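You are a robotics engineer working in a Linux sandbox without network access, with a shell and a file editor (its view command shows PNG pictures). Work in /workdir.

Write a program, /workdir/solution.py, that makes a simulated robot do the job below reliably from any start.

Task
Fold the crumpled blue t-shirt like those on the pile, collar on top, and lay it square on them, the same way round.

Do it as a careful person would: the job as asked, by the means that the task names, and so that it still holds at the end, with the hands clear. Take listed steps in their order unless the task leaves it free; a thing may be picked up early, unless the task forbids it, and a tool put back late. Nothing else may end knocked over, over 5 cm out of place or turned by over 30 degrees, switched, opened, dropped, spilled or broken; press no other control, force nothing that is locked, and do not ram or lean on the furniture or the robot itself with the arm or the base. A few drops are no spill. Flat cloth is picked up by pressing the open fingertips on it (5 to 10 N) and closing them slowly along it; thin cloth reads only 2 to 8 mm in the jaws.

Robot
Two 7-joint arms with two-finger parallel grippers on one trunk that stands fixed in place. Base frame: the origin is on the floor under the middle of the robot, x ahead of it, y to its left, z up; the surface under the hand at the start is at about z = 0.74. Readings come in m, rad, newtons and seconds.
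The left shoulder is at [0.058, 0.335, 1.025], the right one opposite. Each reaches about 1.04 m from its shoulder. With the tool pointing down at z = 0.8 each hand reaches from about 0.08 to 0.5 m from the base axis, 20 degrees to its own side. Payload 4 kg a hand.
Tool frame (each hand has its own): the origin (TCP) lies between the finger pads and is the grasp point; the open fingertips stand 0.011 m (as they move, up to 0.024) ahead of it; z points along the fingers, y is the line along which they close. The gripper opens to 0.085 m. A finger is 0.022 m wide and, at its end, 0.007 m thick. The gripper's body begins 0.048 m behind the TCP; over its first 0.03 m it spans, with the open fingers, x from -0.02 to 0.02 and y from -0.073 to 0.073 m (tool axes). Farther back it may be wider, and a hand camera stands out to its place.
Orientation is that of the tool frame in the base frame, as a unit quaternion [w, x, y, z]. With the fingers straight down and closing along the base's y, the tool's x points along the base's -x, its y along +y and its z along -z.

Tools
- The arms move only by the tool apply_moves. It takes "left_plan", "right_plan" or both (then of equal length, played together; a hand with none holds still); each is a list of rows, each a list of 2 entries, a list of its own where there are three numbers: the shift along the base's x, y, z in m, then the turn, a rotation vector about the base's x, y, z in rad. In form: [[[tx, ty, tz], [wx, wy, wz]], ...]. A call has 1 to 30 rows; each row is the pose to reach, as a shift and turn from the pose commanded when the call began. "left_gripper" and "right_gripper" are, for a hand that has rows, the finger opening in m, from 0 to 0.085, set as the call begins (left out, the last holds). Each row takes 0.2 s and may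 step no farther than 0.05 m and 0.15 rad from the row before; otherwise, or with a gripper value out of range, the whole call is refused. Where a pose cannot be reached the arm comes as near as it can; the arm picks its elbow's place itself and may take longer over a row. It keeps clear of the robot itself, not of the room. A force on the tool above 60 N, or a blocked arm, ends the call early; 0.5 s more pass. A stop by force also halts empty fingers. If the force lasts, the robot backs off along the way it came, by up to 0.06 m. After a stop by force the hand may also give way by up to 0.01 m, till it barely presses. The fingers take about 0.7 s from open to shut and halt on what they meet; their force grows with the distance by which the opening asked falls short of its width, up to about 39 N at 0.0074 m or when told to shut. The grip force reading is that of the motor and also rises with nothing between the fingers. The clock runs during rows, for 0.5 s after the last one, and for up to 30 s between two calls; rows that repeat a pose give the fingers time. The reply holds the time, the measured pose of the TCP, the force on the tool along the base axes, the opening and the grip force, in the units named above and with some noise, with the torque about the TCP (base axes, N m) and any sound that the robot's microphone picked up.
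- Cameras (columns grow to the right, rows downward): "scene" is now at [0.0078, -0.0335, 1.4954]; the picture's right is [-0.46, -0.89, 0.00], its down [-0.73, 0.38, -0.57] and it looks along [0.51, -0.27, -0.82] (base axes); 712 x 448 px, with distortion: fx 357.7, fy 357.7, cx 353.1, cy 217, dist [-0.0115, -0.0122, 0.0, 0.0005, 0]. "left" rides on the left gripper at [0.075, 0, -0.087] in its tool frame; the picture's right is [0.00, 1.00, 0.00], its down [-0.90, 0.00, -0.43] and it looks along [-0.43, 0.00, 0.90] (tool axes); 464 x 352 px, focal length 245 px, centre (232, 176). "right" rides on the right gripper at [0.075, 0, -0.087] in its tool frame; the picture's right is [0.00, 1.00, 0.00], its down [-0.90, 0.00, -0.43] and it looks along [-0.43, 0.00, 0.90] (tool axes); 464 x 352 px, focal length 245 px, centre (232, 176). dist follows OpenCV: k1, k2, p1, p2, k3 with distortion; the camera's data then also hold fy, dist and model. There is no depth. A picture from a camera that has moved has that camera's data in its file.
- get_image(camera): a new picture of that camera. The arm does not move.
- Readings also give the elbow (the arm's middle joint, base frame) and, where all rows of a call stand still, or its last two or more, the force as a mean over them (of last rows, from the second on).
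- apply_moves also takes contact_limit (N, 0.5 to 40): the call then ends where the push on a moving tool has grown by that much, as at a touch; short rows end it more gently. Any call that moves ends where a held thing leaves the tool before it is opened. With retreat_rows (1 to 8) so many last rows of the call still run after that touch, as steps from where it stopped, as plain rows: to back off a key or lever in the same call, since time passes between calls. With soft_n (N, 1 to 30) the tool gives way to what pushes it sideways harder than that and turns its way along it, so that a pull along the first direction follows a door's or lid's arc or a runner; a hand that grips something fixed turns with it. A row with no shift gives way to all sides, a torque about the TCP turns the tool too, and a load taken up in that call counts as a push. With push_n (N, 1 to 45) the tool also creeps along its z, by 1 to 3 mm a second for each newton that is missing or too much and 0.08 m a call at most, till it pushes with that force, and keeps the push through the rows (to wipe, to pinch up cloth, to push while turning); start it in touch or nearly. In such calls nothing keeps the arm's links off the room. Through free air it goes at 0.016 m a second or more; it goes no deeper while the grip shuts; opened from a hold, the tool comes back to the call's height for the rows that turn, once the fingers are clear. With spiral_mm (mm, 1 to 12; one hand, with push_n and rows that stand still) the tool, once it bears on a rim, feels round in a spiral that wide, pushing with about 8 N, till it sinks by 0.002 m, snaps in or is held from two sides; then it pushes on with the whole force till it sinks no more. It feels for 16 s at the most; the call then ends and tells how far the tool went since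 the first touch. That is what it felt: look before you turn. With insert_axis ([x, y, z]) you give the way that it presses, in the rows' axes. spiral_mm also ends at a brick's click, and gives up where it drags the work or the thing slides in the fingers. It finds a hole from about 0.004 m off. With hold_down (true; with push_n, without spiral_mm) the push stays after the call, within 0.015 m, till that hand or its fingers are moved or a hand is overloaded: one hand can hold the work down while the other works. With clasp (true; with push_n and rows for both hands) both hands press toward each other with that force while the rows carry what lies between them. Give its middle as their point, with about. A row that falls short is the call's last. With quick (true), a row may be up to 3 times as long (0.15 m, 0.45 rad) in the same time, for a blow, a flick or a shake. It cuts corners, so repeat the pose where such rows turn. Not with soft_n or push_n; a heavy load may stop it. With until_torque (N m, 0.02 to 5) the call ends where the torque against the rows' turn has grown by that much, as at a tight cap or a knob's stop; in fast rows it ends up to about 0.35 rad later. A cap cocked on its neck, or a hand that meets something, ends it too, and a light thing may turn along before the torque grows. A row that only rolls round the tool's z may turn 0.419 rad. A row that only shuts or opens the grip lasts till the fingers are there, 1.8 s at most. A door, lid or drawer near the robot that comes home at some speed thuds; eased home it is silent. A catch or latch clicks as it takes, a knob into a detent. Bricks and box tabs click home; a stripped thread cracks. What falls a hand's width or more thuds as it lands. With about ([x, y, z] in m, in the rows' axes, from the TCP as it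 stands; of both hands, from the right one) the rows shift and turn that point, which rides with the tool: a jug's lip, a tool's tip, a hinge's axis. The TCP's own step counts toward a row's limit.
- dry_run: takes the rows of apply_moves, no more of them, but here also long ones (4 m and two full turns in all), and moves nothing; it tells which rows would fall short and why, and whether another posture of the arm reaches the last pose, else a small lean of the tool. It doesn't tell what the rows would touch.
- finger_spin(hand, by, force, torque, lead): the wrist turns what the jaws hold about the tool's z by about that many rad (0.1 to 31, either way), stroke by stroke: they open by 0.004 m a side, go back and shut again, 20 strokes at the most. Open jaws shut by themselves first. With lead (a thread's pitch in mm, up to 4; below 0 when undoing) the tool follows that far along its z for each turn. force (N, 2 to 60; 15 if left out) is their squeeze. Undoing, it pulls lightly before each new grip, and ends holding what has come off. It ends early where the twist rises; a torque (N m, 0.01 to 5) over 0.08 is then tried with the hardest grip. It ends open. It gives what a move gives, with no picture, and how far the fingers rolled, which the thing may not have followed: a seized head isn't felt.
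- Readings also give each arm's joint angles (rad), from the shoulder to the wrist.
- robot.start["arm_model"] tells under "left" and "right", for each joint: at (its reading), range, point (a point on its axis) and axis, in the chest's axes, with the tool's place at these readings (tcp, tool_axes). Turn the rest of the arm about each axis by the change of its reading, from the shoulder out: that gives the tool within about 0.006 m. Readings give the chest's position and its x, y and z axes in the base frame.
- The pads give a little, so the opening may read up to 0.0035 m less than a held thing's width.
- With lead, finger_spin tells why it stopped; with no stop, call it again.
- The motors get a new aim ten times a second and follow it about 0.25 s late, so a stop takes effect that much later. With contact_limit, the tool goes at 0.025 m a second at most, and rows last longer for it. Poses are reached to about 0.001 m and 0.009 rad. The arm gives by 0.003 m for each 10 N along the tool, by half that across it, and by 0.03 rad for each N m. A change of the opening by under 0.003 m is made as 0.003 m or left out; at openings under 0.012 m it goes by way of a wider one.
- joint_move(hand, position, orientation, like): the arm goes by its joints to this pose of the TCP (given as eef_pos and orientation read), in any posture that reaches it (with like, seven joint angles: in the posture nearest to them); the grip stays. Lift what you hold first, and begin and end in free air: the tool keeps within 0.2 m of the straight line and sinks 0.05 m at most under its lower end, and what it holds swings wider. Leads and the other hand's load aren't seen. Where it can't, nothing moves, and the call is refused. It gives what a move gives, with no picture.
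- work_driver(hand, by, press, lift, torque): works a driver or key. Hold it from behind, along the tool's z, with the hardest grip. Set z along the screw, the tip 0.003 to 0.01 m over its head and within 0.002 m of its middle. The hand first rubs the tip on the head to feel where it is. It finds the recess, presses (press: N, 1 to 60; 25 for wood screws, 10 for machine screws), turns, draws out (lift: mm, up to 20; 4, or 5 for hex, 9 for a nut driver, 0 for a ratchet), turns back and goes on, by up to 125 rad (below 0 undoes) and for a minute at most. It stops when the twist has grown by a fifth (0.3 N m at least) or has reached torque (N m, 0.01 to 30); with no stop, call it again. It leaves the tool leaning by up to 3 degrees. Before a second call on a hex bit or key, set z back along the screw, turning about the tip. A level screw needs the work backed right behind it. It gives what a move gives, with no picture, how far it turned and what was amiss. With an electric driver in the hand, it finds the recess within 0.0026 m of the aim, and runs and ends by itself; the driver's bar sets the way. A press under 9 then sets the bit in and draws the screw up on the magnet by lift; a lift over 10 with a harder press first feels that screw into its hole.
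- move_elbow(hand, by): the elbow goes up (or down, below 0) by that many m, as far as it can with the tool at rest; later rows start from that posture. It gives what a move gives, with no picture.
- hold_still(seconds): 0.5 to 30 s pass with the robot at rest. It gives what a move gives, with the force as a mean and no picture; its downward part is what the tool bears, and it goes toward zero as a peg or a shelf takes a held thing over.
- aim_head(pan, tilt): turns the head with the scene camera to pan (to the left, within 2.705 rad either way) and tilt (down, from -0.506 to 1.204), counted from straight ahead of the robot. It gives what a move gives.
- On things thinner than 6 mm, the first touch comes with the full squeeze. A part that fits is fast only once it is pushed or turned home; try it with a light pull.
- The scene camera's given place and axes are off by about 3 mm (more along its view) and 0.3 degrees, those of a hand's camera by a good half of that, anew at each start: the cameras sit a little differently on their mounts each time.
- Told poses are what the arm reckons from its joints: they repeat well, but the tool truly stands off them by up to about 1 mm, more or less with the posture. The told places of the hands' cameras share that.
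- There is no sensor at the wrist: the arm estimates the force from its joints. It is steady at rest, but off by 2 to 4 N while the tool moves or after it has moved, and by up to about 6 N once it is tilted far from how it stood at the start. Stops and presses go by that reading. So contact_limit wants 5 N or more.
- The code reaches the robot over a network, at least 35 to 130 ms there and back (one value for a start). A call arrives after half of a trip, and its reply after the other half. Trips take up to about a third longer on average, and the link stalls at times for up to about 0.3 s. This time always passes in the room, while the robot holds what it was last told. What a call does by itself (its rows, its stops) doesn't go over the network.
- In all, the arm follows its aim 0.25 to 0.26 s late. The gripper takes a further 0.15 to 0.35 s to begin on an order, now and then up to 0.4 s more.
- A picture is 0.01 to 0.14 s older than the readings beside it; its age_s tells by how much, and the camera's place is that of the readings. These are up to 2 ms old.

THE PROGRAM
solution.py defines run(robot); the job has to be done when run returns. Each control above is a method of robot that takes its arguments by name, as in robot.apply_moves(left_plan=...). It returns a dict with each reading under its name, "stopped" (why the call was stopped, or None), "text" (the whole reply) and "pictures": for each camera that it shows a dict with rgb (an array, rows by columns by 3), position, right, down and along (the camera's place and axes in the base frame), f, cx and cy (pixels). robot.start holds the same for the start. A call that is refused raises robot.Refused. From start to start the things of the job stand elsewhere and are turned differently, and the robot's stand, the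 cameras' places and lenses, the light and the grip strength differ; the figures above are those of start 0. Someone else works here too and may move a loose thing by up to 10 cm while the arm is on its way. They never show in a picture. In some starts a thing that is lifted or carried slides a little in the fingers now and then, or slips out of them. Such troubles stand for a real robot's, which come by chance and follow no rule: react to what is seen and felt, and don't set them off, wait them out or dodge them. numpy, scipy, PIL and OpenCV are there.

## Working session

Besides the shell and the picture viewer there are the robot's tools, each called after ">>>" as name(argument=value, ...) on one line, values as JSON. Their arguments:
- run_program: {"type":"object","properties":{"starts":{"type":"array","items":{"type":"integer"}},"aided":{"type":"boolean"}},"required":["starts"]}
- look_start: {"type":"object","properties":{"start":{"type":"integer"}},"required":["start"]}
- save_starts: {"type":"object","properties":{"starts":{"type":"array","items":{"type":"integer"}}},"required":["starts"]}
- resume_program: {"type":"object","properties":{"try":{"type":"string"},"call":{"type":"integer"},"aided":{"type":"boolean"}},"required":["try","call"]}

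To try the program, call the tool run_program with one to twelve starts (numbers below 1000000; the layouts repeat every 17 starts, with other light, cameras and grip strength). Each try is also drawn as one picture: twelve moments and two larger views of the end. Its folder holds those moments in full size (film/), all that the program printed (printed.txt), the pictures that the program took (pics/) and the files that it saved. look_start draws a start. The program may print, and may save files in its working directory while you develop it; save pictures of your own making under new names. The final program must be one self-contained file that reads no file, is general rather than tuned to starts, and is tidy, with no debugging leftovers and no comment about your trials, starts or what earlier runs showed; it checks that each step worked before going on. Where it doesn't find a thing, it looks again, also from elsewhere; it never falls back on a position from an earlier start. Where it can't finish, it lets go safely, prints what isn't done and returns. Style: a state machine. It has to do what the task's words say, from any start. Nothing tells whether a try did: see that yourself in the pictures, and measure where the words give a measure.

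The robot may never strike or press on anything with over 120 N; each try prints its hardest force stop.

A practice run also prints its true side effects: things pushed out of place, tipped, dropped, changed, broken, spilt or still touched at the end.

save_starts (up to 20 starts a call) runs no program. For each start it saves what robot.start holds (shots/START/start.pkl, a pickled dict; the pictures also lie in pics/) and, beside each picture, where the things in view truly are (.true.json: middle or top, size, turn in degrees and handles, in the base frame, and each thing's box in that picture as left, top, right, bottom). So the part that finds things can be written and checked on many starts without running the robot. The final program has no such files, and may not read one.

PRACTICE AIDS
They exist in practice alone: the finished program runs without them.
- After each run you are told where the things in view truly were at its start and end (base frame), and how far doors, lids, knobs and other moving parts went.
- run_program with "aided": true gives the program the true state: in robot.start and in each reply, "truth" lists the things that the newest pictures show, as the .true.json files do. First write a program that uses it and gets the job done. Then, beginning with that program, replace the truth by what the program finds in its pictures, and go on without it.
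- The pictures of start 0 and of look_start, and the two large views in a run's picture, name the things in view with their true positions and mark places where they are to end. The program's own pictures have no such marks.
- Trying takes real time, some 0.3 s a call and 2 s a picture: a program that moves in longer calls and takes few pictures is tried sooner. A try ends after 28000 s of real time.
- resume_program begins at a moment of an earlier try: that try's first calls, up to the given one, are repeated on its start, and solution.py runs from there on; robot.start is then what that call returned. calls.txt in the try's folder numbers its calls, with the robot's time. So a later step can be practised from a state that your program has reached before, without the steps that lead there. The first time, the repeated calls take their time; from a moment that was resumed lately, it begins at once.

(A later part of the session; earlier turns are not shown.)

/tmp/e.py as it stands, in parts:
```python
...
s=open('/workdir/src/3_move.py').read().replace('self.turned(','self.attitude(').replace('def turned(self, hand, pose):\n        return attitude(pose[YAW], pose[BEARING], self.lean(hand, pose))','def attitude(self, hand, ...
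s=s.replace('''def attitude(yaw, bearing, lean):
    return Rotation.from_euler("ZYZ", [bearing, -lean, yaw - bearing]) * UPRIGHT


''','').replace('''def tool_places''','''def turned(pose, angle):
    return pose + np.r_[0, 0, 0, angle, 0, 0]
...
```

```bash
cd /workdir && python dev/mock.py "dict(film=['stack'],trace=('stack','left'))" 3 | awk 'NR%3==0' | cut -c1-170; cp /tmp/s.png /tmp/s3.png; python dev/mock.py "dict(film=['stack'],trace=('stack','right'))" 0 | awk 'NR%3==0' | cut -c1-170; python - <<'E'
import cv2,numpy as np
cv2.imwrite('/tmp/s.png',np.vstack([cv2.imread('/tmp/s3.png'),cv2.imread('/tmp/s.png')]))
E
```

```text
77 [0.7  0.14 0.87] [ 0.22  1.04 -0.2   0.76  0.18  1.36  1.19] elbow [0.41 0.26 1.24] wrist [0.7  0.14 1.18] 12
77 [0.63 0.14 1.02] [ 0.22  0.74 -0.23  0.88  0.16  1.52  1.15] elbow [0.34 0.27 1.34] wrist [0.63 0.15 1.32] 11
77 [0.6  0.14 1.17] [ 0.28  0.41 -0.22  0.99  0.24  1.44  1.09] elbow [0.22 0.29 1.41] wrist [0.5  0.15 1.47] 8
78 [0.6  0.14 1.23] [ 0.31  0.32 -0.21  0.99  0.3   1.4   1.05] elbow [0.19 0.29 1.42] wrist [0.45 0.14 1.51] 6
78 [0.59 0.12 1.27] [ 0.37  0.27 -0.2   1.    0.32  1.35  0.88] elbow [0.17 0.29 1.43] wrist [0.42 0.13 1.52] 5
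78 [0.57 0.07 1.3 ] [ 0.47  0.2  -0.2   1.06  0.35  1.22  0.53] elbow [0.14 0.3  1.44] wrist [0.37 0.11 1.53] 4
78 [ 0.56 -0.    1.32] [ 0.57  0.24 -0.19  0.99  0.31  1.19  0.12] elbow [0.15 0.28 1.43] wrist [0.36 0.08 1.54] 5
78 [ 0.56 -0.08  1.32] [ 0.66  0.28 -0.17  1.01  0.28  1.02 -0.29] elbow [0.15 0.26 1.43] wrist [0.36 0.04 1.52] 5
78 [ 0.56 -0.16  1.32] [ 0.72  0.31 -0.15  1.11  0.24  0.71 -0.65] elbow [0.16 0.25 1.43] wrist [0.36 0.01 1.47] 4
78 [ 0.57 -0.21  1.31] [ 0.74  0.36 -0.13  1.17  0.18  0.46 -0.84] elbow [0.17 0.24 1.42] wrist [ 0.37 -0.01  1.43] 4
78 [ 0.57 -0.23  1.31] [ 0.74  0.38 -0.14  1.19  0.14  0.36 -0.9 ] elbow [0.18 0.23 1.42] wrist [ 0.38 -0.01  1.42] 4
79 [ 0.57 -0.27  1.26] [ 0.8   0.48 -0.12  1.15  0.15  0.35 -0.94] elbow [0.2 0.2 1.4] wrist [ 0.39 -0.06  1.38] 5
79 [ 0.57 -0.34  1.21] [ 0.86  0.62 -0.1   1.03  0.14  0.35 -0.98] elbow [0.22 0.15 1.37] wrist [ 0.4  -0.11  1.34] 5
79 [ 0.57 -0.35  1.18] [ 0.92  0.65 -0.02  1.21  0.15 -0.01 -1.04] elbow [0.22 0.13 1.36] wrist [ 0.39 -0.12  1.27] 1
79 [ 0.57 -0.37  1.15] [ 0.99  0.74  0.09  1.33  0.09 -0.37 -1.06] elbow [0.22 0.1  1.34] wrist [ 0.39 -0.12  1.19] 3
79 [ 0.56 -0.44  1.11] [ 1.02  0.91  0.07  1.14  0.06 -0.37 -1.08] elbow [0.24 0.05 1.28] wrist [ 0.4  -0.18  1.14] 2
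79 [ 0.56 -0.48  1.05] [ 0.87  1.1  -0.23  0.94  0.38 -0.33 -1.24] elbow [0.3  0.05 1.22] wrist [ 0.43 -0.21  1.08] 13
81 [ 0.57 -0.44  1.01] [ 0.85  1.03 -0.09  1.04  0.93 -0.33 -1.91] elbow [0.3  0.06 1.24] wrist [ 0.46 -0.17  1.09] 6
81 [ 0.57 -0.42  1.01] [ 1.1   1.02  0.6   0.93  1.59 -0.61 -3.05] elbow [0.23 0.01 1.24] wrist [ 0.48 -0.17  1.16] 29
81 [ 0.58 -0.36  0.96] [ 1.03  1.03  0.66  0.99  1.58 -0.85 -3.05] elbow [0.25 0.02 1.24] wrist [ 0.52 -0.12  1.14] 32
81 [ 0.58 -0.3   0.91] [ 0.95  1.06  0.68  1.03  1.61 -1.02 -3.03] elbow [0.28 0.03 1.23] wrist [ 0.56 -0.07  1.12] 33
81 [ 0.59 -0.24  0.85] [ 0.88  1.1   0.66  1.12  1.6  -1.08 -2.91] elbow [0.3  0.04 1.21] wrist [ 0.58 -0.02  1.07] 32
82 [ 0.59 -0.2   0.82] [ 0.83  1.11  0.63  1.24  1.55 -1.08 -2.74] elbow [0.32 0.05 1.21] wrist [0.58 0.02 1.04] 31
83 [ 0.59 -0.16  0.87] [ 0.81  1.    0.67  1.3   1.62 -1.16 -2.75] elbow [0.31 0.08 1.25] wrist [0.58 0.06 1.09] 31
85 [ 0.58 -0.15  0.96] [ 0.53  0.74  0.07  1.34  2.19 -0.82 -3.01] elbow [0.31 0.19 1.34] wrist [0.55 0.06 1.18] 2
85 [ 0.48 -0.07  1.1 ] [ 1.61  0.7   1.65  1.54  2.02 -1.29 -3.05] elbow [0.06 0.05 1.34] wrist [0.38 0.05 1.36] 57
     stack WOUND 0.154 85 ('left', array([ 1.64,  0.78,  1.84,  1.51,  1.99, -1.44, -3.05]))
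76 [ 0.7  -0.12  0.87] [ 0.34  1.04  0.1   0.72 -0.09  1.39  1.32] elbow [ 0.4  -0.21  1.24] wrist [ 0.7  -0.12  1.18] 3
76 [ 0.63 -0.12  1.02] [ 0.39  0.72  0.1   0.89 -0.07  1.49  1.28] elbow [ 0.32 -0.23  1.34] wrist [ 0.62 -0.13  1.33] 3
76 [ 0.6  -0.12  1.17] [0.53 0.4  0.15 1.01 0.09 1.39 1.19] elbow [ 0.2  -0.25  1.41] wrist [ 0.49 -0.12  1.46] 4
77 [ 0.6  -0.13  1.23] [0.59 0.31 0.17 1.01 0.17 1.34 1.17] elbow [ 0.17 -0.26  1.42] wrist [ 0.44 -0.13  1.5 ] 4
77 [ 0.61 -0.14  1.27] [0.56 0.27 0.16 1.03 0.2  1.28 1.32] elbow [ 0.16 -0.28  1.43] wrist [ 0.43 -0.15  1.52] 3
77 [ 0.63 -0.18  1.3 ] [0.48 0.2  0.14 1.07 0.21 1.15 1.64] elbow [ 0.14 -0.3   1.44] wrist [ 0.42 -0.19  1.53] 2
77 [ 0.65 -0.21  1.32] [0.35 0.22 0.11 1.02 0.13 1.14 2.08] elbow [ 0.15 -0.3   1.44] wrist [ 0.43 -0.22  1.54] 2
77 [ 0.67 -0.23  1.32] [0.25 0.23 0.07 1.01 0.08 1.11 2.46] elbow [ 0.16 -0.31  1.43] wrist [ 0.45 -0.25  1.54] 1
77 [ 0.67 -0.24  1.32] [0.19 0.23 0.04 1.01 0.04 1.11 2.72] elbow [ 0.16 -0.32  1.43] wrist [ 0.45 -0.26  1.54] 0
77 [ 0.66 -0.25  1.32] [0.15 0.23 0.03 1.   0.   1.14 2.8 ] elbow [ 0.16 -0.32  1.43] wrist [ 0.45 -0.28  1.54] 0
77 [ 0.66 -0.26  1.32] [ 0.14  0.22  0.03  1.   -0.02  1.15  2.81] elbow [ 0.15 -0.32  1.44] wrist [ 0.45 -0.28  1.54] 0
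78 [ 0.66 -0.26  1.29] [ 0.12  0.25  0.03  1.   -0.02  1.19  2.81] elbow [ 0.16 -0.32  1.43] wrist [ 0.46 -0.29  1.53] 0
78 [ 0.67 -0.33  1.26] [ 0.05  0.31  0.07  1.   -0.04  1.21  2.83] elbow [ 0.19 -0.33  1.43] wrist [ 0.49 -0.33  1.51] 1
78 [ 0.68 -0.38  1.2 ] [-0.02  0.39  0.1   1.01 -0.06  1.22  2.84] elbow [ 0.22 -0.34  1.41] wrist [ 0.53 -0.37  1.47] 2
78 [ 0.69 -0.41  1.15] [-0.06  0.41  0.11  1.15 -0.07  1.06  2.85] elbow [ 0.23 -0.35  1.41] wrist [ 0.54 -0.39  1.42] 3
78 [ 0.69 -0.41  1.14] [-0.06  0.41  0.11  1.16 -0.07  1.05  2.85] elbow [ 0.23 -0.35  1.41] wrist [ 0.54 -0.39  1.41] 3
78 [ 0.71 -0.48  1.11] [-0.14  0.47  0.15  1.18 -0.09  0.96  2.86] elbow [ 0.25 -0.36  1.4 ] wrist [ 0.55 -0.44  1.38] 4
78 [ 0.71 -0.52  1.04] [-0.12  0.52  0.2   1.38 -0.04  0.66  2.81] elbow [ 0.27 -0.36  1.39] wrist [ 0.55 -0.45  1.29] 6
79 [ 0.7  -0.45  1.02] [0.05 0.47 0.25 1.55 0.05 0.53 2.71] elbow [ 0.25 -0.33  1.4 ] wrist [ 0.53 -0.38  1.27] 7
79 [ 0.7  -0.45  1.02] [0.06 0.46 0.26 1.56 0.06 0.52 2.7 ] elbow [ 0.25 -0.32  1.4 ] wrist [ 0.53 -0.38  1.27] 7
79 [ 0.69 -0.39  0.97] [0.4  0.52 0.49 1.72 0.26 0.36 2.45] elbow [ 0.26 -0.25  1.39] wrist [ 0.51 -0.3   1.21] 14
79 [ 0.67 -0.32  0.92] [0.75 0.69 0.74 1.79 0.35 0.29 2.22] elbow [ 0.26 -0.15  1.35] wrist [ 0.5  -0.21  1.15] 26
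79 [ 0.67 -0.28  0.88] [0.89 0.83 0.8  1.78 0.35 0.29 2.14] elbow [ 0.26 -0.09  1.31] wrist [ 0.49 -0.15  1.1 ] 32
79 [ 0.66 -0.26  0.85] [0.94 0.91 0.8  1.75 0.34 0.32 2.11] elbow [ 0.26 -0.07  1.28] wrist [ 0.49 -0.12  1.07] 34
82 [ 0.65 -0.22  0.82] [0.57 0.86 0.05 1.69 1.26 0.73 1.38] elbow [ 0.33 -0.16  1.3 ] wrist [ 0.48 -0.08  1.04] 1
83 [ 0.65 -0.18  0.87] [ 0.6   0.78 -0.02  1.62  1.12  0.87  1.54] elbow [ 0.31 -0.17  1.32] wrist [ 0.48 -0.04  1.09] 2
START 0 time 205 last return_pile stackr
```

View /tmp/s.png

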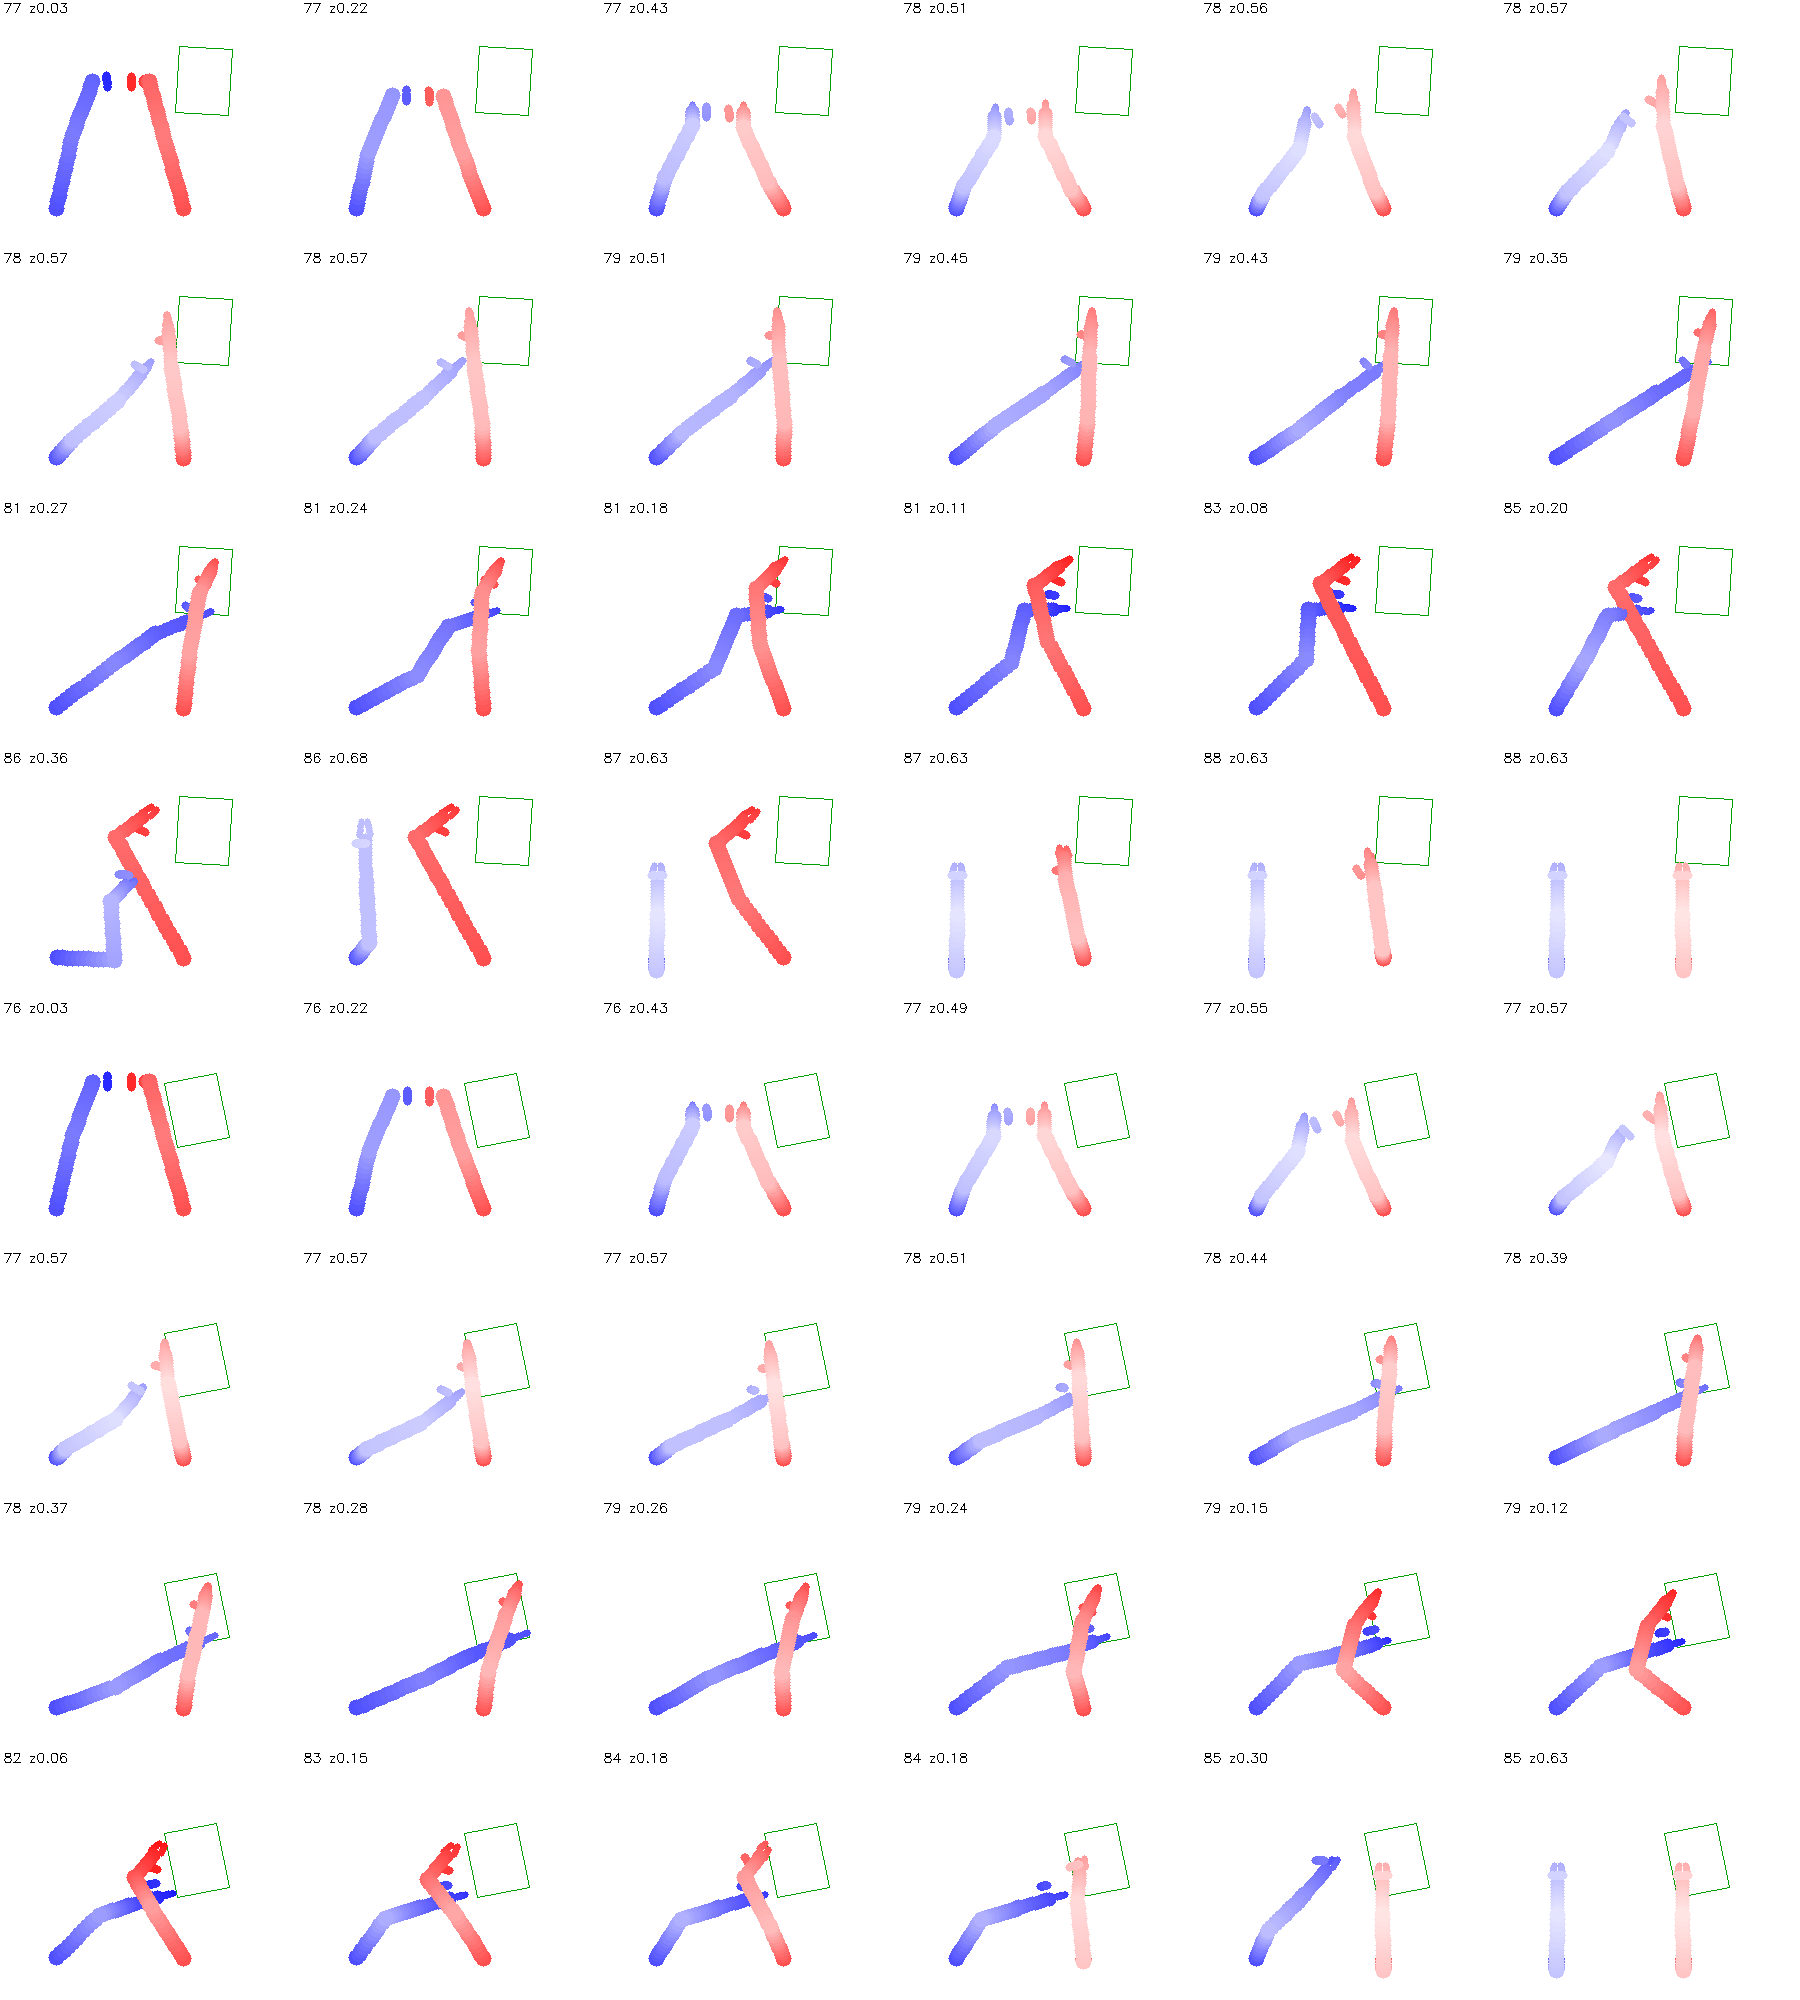

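```bash
cd /workdir && wc -l src/* && cat src/7_stack.py && cat dev/hooks.py
```

```text
   75 src/1_head.py
  274 src/2_see.py
  286 src/3_move.py
  150 src/4_bench.py
  249 src/5_unfold.py
   80 src/6_fold.py
  137 src/7_stack.py
 1251 total
    # ------------------------------------------------------------ states: stacking

    def pile_shift(self):
        """How far the pile has to come to the left for the left hand to reach across it."""
        pile = self.bench.pile
        x, y = pile.out(pile.size / [2, -2] + [V['overshoot'], 0.025]) - self.arms.shoulder["left"][:2]
        shift = -y - np.sqrt(REACH ** 2 - x ** 2)
        return shift + 0.02 if shift > 0 else 0.0

    def fetch_pile(self):
        self.slide_pile(self.bench.pile.origin + [0, self.pile_shift()])
        return self.take_crease

    def slide_pile(self, goal):
        """Push the pile sideways with the open fingers."""
        arms, bench = self.arms, self.bench
        for _ in range(4):
            pile = bench.pile
            way = goal - pile.origin
            if abs(way[1]) < 0.018:
                return
            outward = np.sign(way[1]) * pile.right
            touch = arms.at("right", pile.origin + (pile.size[0] / 2 + 0.011) * outward, 0.005,
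                            pile.angle + np.pi / 2, pile.angle - np.pi / 2, rad(22))
            arms.move({"right": [shifted(touch, 0.023 * outward, 0.12)]}, BRISK, 0.075)
            arms.move({"right": [shifted(touch, 0.023 * outward), touch, shifted(touch, way)]}, 0.1)
            snap('scene')  #dbg
            arms.move({"right": [shifted(touch, way + 0.02 * outward, up) for up in (0.005, 0.15)]})
            arms.park()
            bench.move_pile(Frame(bench.badge.origin + way, bench.badge.angle))
            bench.follow_pile(bench.picture())
        raise Setback("the pile does not slide")

    def over_pile(self, way, span, yaws):
        """Both hands' paths with the held crease along the pile, by how far right of its middle and how high over it."""
        arms, pile, paths = self.arms, self.bench.pile, {hand: [] for hand in HANDS}
        near = V['bite'][0] + V['ahead'] - pile.size[1] / 2
        for aside, height in way:
            low = np.interp(height, [0.1, 0.3], [1, 0])
            for hand, ahead in zip(HANDS, (near, near + span)):
                place = arms.within_reach(hand, pile.out([aside, ahead]))
                outward = arms.outward(hand, place)
                if hand == "left":
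                    bearing, lean = outward + low * (pile.angle - rad(85) - outward), rad(70 - low * (70 - V['roll']))
                else:
                    bearing, lean = outward + low * (pile.angle - rad(50) - outward), rad(30 + low * (V['roll'] - 30))
                paths[hand].append(arms.at(hand, place, self.bench.pile_height + height, yaws[hand], bearing, lean))
        return paths

    def stack(self):
        """Hang the shirt from its crease, lay its lower side on the pile and the rest back over it.

        The upper side, which hangs from the same crease, ends up beneath too.
        """
        arms, pile = self.arms, self.bench.pile
        (first, span), poses = self.held_line(), dict(arms.pose)
        span, turn = span + V['stretch'], pile.angle - self.fold.angle
        yaws = {hand: pose[YAW] + turn for hand, pose in poses.items()}
        ready = self.over_pile(V['trials'][0][:1], span, yaws)
        last = (ready["left"][0] + ready["right"][0]) / 2
        paths = {hand: [shifted(pose, up=0.04)] for hand, pose in poses.items()}
        for share, height in (0, 0.3), (0, 0.47), *((share, last[HEIGHT]) for share in (0.2, 0.4, 0.6, 0.8)):
            line = Frame((1 - share) * (first.origin - [0.12, 0]) + share * last[:2], first.angle + share * turn)
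            for hand, (end,) in ready.items():
                paths[hand].append(arms.at(hand, line.out([-SIDE[hand] * span / 2, 0]), height,
                                           poses[hand][YAW] + share * turn, share * end[BEARING], share * end[LEAN]))
        arms.move({hand: paths[hand][:3] for hand in HANDS}, 0.3)
        snap('scene')  #dbg
        arms.move({hand: paths[hand][3:] + ready[hand] for hand in HANDS}, steady=True)
        for i, way in enumerate(V['trials']):
            if i: arms.move(self.over_pile([(-0.03, 0.2), (0.02, 0.36), way[0]], span, yaws), 0.3, steady=True)  #dbg
            snap('scene')  #dbg
            k = int(np.argmax([w[0] for w in way]))
            arms.move(self.over_pile(way[1:k + 1], span, yaws), 0.14)
            snap('scene')  #dbg
            arms.move(self.over_pile(way[k + 1:], span, yaws), 0.14)
            snap('scene', *HANDS); log('TRIAL', i, pile)  #dbg
        self.let_go(HANDS, -V['stroke'] * pile.right, V['release'])
        arms.park()
        self.lays += 1
        return self.check_stack

    def check_stack(self):
        arms, bench, pile = self.arms, self.bench, self.bench.pile
        view = bench.flat(*bench.from_above("right", pile), bench.pile_height + PACKET_HEIGHT)
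        arms.park()
        show('stacked', view, [pile]); snap('scene')  #dbg
        badge = nearest_print(view, bench.badge)
        if badge is None:
            stop()  #dbg
            raise Setback("the shirt does not lie face up on the pile")
        log('SQUARE', pile.into(badge.origin), pile.into(bench.badge.origin), np.degrees(badge.angle - pile.angle))  #dbg
        bench.badge, bench.pile_height = badge, bench.pile_height + PACKET_HEIGHT
        return self.return_pile

    def return_pile(self):
        self.slide_pile(self.bench.home)
        return None

    def withdraw(self):
        """Put down what is held, over the table's free part, and clear the hands."""
        arms = self.arms
        heights = {hand: arms.tips(hand)[2] for hand in HANDS}
        crossed = arms.tips("left")[1] < arms.tips("right")[1] + 0.1 and abs(heights["left"] - heights["right"]) < 0.1
        if any(heights[hand] > 0.15 for hand in arms.holding):
            with suppress(Setback):
                if crossed:
                    arms.rise(HANDS, 0.1 - min(heights.values()))
                else:
                    place = np.array([self.bench.near + 0.25, np.mean(self.bench.free_span())])
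                    arms.move({hand: [arms.at(hand, place + [0, SIDE[hand] * 0.09], height, lean=rad(25))
                                      for height in (max(heights[hand], 0.45), 0.14)] for hand in HANDS}, 0.3)
        arms.grip(HANDS, 0.06)
        low = [hand for hand in HANDS if arms.tips(hand)[2] < 0.2]
        if low:
            arms.rise(low, 0.12)
        arms.park()


def run(robot):
    job = Job(robot)
    state = job.survey
    state = resume(job, state)  #dbg
    for _ in range(80):
        checkpoint(job, state)  #dbg
        try:
            state = state()
        except LookAgain as reason:
            print(f"{state.__name__}: {reason}")
            job.withdraw()
        except (Setback, robot.Refused) as reason:
            print(f"{state.__name__}: {reason}")
            log('SETBACK', reason); snap('scene'); setback()  #dbg
            job.withdraw()
            state = job.pick_up if job.bench.pile else job.survey
        if state is None:
            return

# ================= development hooks
import pickle, time, json, os, glob
def way(rev=(0.175,0.24), e=0.05, zig=1, mid=0.0):
    D=0.36; a=[(e-0.147,D+0.165),(e-0.137,D+0.117),(e-0.06,D+0.097),(e,D),(e+0.015,D-0.02),(e+0.075,D-0.035)] if zig else [(e-0.147,D+0.165),(e-0.06,D+0.085),(e+0.035,D-0.01)]
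    return a+[rev,(0.10,rev[1]-0.02+mid),(-0.02,0.125+mid),(-0.085,0.06+mid/2),(-0.128,0.024)]
V = dict(first=None, off=(0, 0), anyface=0, waist=0.332, inset=0.022, ridge=60, allowance=0.008, bite=(0.022,0.03), opening=0.05, overshoot=0.035, ahead=0.0, roll=45, stretch=0.003, trials=[way()], stroke=0.04, release=0.035)
G = dict(n=0, k=0, setbacks=0, t0=time.time(), mock=False)
PILES = np.array([(.577,-.415),(.459,-.383),(.448,-.233),(.731,-.449),(.616,-.595),(.494,-.84),(.495,-.314),(.606,-.66),(.55,-.70),(.514,-.774),(.637,-.656),(.571,-.662),(.569,-.401),(.663,-.61),(.598,-.564),(.627,-.384),(.475,-.558)])
def fmt(a):
    if isinstance(a, Frame): return f"<{a.origin.round(3)} {np.degrees(a.angle):.1f} {np.round(getattr(a,'folds',getattr(a,'size',[])),3)}>"
    if isinstance(a, (str, Exception, dict)) or a is None: return str(a)
    return str(np.round(np.asarray(a, float), 4).tolist())
def log(*a):
    with open('log.txt', 'a') as f: f.write(' '.join(map(fmt, a)) + '\n')
def show(name, v, shapes=(), pts=()):
    if not G['mock']: cv2.imwrite(f"v{G['n']:03d}_{name}.png", draw(v, shapes, pts, 1)[..., ::-1])
def snap(*cams):
    if not G['mock']:
        for c in cams: G['job'].arms.picture(c)
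def stop():
    G['job'].withdraw(); raise SystemExit
def setback():
    G['setbacks'] += 1
    if G['setbacks'] > V.get('setbacks', 2): stop()
def _call(self, control, **kw):
    t = time.time(); raw = getattr(self.robot, control)(**kw); r = self.now = {**self.now, **raw}; (control != 'get_image' and 'left_joint angles' not in raw) and log('NO JOINTS', control); G['n'] += 1
    what = kw.get('camera') or ','.join(f"{k[0]}{len(v)}" for k, v in kw.items() if k.endswith('plan'))
    if control == 'get_image':
        tr = [x for x in (r.get('truth') or []) if 'work' in x['name']]
        log(f" #{G['n']} pic {what}", {k: tr[0][k] for k in ('centre', 'size', 'top_z', 'corners', 'own_corners', 'neck') if k in tr[0]} if tr and what == 'scene' else '', str([(x['centre'], x['yaw']) for x in r.get('truth') or [] if 'folded' in x['name']]) if G.get('state') in ('fetch_pile', 'check_stack', 'return_pile') else '')
    else:
        log(f" #{G['n']} {control} {what} real {time.time()-t:.0f} t={r['time_s']}", *[f"| {self.tips(h).round(3)} F{r[h+'_force']} w{r[h+'_width']} e{r[h+'_elbow'][1]:.2f}" for h in HANDS], r.get('stopped') or '')
    return r
Arms.call = _call
def checkpoint(job, state):
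    log('=====', state.__name__, 'call', G['n'], 'wall', time.time() - G['t0'])
    G['state'] = state.__name__
    if G['mock']: return
    enc = lambda o: ('FRAME', type(o).__name__, o.__dict__) if isinstance(o, Frame) else o
    pickle.dump(dict(state=state.__name__, n=G['n'], V=V, start={k: job.arms.start[k] for k in ('arm_model', 'chest axes', 'chest position')},
                     parts=[{k: enc(v) for k, v in o.__dict__.items() if k not in ('arms', 'bench', 'robot', 'start', 'now')} for o in (job, job.bench, job.arms)]),
                open(f"s{G['n']:03d}_{state.__name__}.pkl", 'wb'))
    if time.time() - G['t0'] > V.get('limit', 3000) or state.__name__ == V.get('until'): raise SystemExit
def resume(job, state):
    G['job'] = job; saved = G.get('saved')
    if saved:
        for o, d in zip((job, job.bench, job.arms), saved['parts']):
            for k, v in d.items():
                if isinstance(v, tuple) and v[0] == 'FRAME': f = object.__new__(globals()[v[1]]); f.__dict__.update(v[2]); v = f
                setattr(o, k, v)
        state = getattr(job, V.get('state', saved['state'])); G['n'] = saved['n']
    log('VARIANT', V)
    return state
_run = run
def run(robot):
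    if not G['mock']:
        for f in sorted(glob.glob('/workdir/queue/*.json')):
            try: os.rename(f, f + '.taken')
            except OSError: continue
            V.update(json.load(open(f + '.taken'))); break
        else:
            if QUEUE: V.update(QUEUE[int(abs(robot.start['left_eef_pos'][0]) * 1e4) % len(QUEUE)])
        if robot.start['time_s'] > 1:
            G['saved'] = pickle.load(open(V['from'], 'rb'))
            for k, v in G['saved']['start'].items(): robot.start[k] = v
    try: _run(robot)
    except SystemExit: pass
    except Exception:
        import traceback; log(traceback.format_exc()); print(traceback.format_exc()[-150:])
    log('END wall', time.time() - G['t0'])
```

```bash
cd /workdir && ls src && cat src/6*.py
```

```text
1_head.py
2_see.py
3_move.py
4_bench.py
5_unfold.py
6_fold.py
7_stack.py
    # ------------------------------------------------------------ states: folding

    def take_waist(self):
        """Pinch both sides where the shirt is to fold in half."""
        view = self.bench.look()
        view.leave_out(Frame([view.edge()[:, 0].min() + 0.44, 0], 0))
        shirt, edge, spots = find_shirt(view, rad(np.arange(-32, 33, 8))), view.edge(), {}
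        corners = {hand: find_corner(view, shirt.out(HEM * [-SIDE[hand], 1]), -SIDE[hand] * shirt.right - shirt.ahead)
                   for hand in HANDS}
        show('hem', view, [shirt], [c for c in corners.values() if c is not None]); log('HEM', shirt, shirt.agreement(view.edge()), *corners.values())  #dbg
        if any(corner is None or not self.on_table(corner) for corner in corners.values()):
            raise Setback("the hem does not lie on the table")
        if abs(np.linalg.norm(corners["left"] - corners["right"]) - 2 * HEM[0]) > 0.06:
            raise Setback("the hem does not lie open")
        for hand, corner in corners.items():
            side = edge[np.abs(np.linalg.norm(edge - corner, axis=1) - V['waist']) < 0.006]
            side = side[np.abs((side - corner) @ shirt.right) < 0.06]
            if not len(side):
                raise Setback("a side does not lie open")
            spots[hand] = side.mean(0) + SIDE[hand] * V['inset'] * shirt.right
        self.pinch({hand: (spot, shirt.angle - SIDE[hand] * rad(V['ridge'])) for hand, spot in spots.items()}, view, opening=0.045)
        return self.fold_in_half

    def held_line(self):
        """The frame midway between the hands that has the right hand to its right, and their distance."""
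        left, right = (self.arms.tips(hand)[:2] for hand in HANDS)
        return Frame((left + right) / 2, heading(left - right) - np.pi / 2), np.linalg.norm(left - right)

    def fold_in_half(self):
        """Lift the shirt by its waist and lay it across the table, hem half beneath and collar toward the pile."""
        arms, bench = self.arms, self.bench
        (first, span), poses = self.held_line(), dict(arms.pose)
        span, half = max(span + 0.005, 2 * (HEM[0] - V['inset']) - 0.02), LENGTH - V['waist']
        beside_pile = bench.pile.corners()[:, 1].max() + self.pile_shift() + half + 0.02
        self.fold = fold = Frame([min(0.585, bench.near + 0.32), max(0.155, beside_pile)], -np.pi / 2)

        def both(way):
            paths = {hand: [] for hand in HANDS}
            for place, angle, height in way:
                for hand in HANDS:
                    spot, yaw = Frame(place, angle).out([-SIDE[hand] * span / 2, 0]), poses[hand][YAW] + angle - first.angle
                    lean = rad(np.interp(height, [0.2, 0.4], [45, 0])) * (hand == "right" and angle == fold.angle)
                    bearing = min(arms.outward(hand, spot), yaw + np.pi / 2) if lean else None
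                    paths[hand].append(arms.standing(hand, arms.at(hand, spot, height, yaw, bearing, lean), RELEASE))
            return paths

        top = half + bench.pile_height + 0.02
        lifted = {hand: [shifted(pose, up=0.04)] for hand, pose in poses.items()}
        turn = both([(first.origin - [0.03, 0], first.angle, 0.3)]
                    + [(first.origin + share * (fold.out([0, half + 0.03]) - first.origin),
                        first.angle + share * (fold.angle - first.angle), top) for share in np.linspace(0.1, 1, 5)])
        arms.move({hand: lifted[hand] + turn[hand] for hand in HANDS}, 0.3, steady=True)
        snap('scene')  #dbg
        way = [(half + 0.02, half - 0.045)] + [(0.012 + rest - draped(rest, 0.06)[0], 0.004 + draped(rest, 0.06)[1])
                                               for rest in np.linspace(half - 0.1, 0, 5)]
        arms.move(both([(fold.out([0, ahead]), fold.angle, height) for ahead, height in way]))
        self.let_go(HANDS, -0.03 * fold.ahead)
        arms.park()
        return self.fetch_pile

    def take_crease(self):
        """Pinch all layers at both ends of the line where the far side is to fold."""
        view = self.bench.look(0.006)
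        badge = nearest_print(view, Frame(self.fold.out([0, BADGE - V['waist']]), self.fold.angle))
        show('half', view, [])  #dbg
        if badge is None:
            raise Setback("the halved shirt does not lie face up")
        u, v = badge.into(view.edge()).T
        along_fold = (np.abs(u) < 0.17) & (np.abs(v + BADGE - V['waist']) < 0.05)
        if along_fold.sum() < 50:
            raise Setback("the shirt is not folded at its waist")
        slope, offset = np.polyfit(u[along_fold], v[along_fold], 1)
        self.fold = fold = Frame(badge.out([0, offset]), badge.angle + np.arctan(slope))
        crease = -(self.bench.pile.size[0] + V['allowance']) / 2
        shoulder = np.interp(-crease, *HALF_OUTLINE[5:3:-1].T) - BADGE - offset
        spots = {"left": fold.out([crease, V['bite'][0]]), "right": fold.out([crease, shoulder - V['bite'][1]])}
        show('half', view, [Shirt(badge.out([0, -BADGE]), badge.angle)], list(spots.values())); log('HALF', badge, fold, 'waist', BADGE + offset)  #dbg
        self.pinch({hand: (spot, fold.angle + rad(1)) for hand, spot in spots.items()}, view, 0.004, V['opening'])
        return self.stack
```

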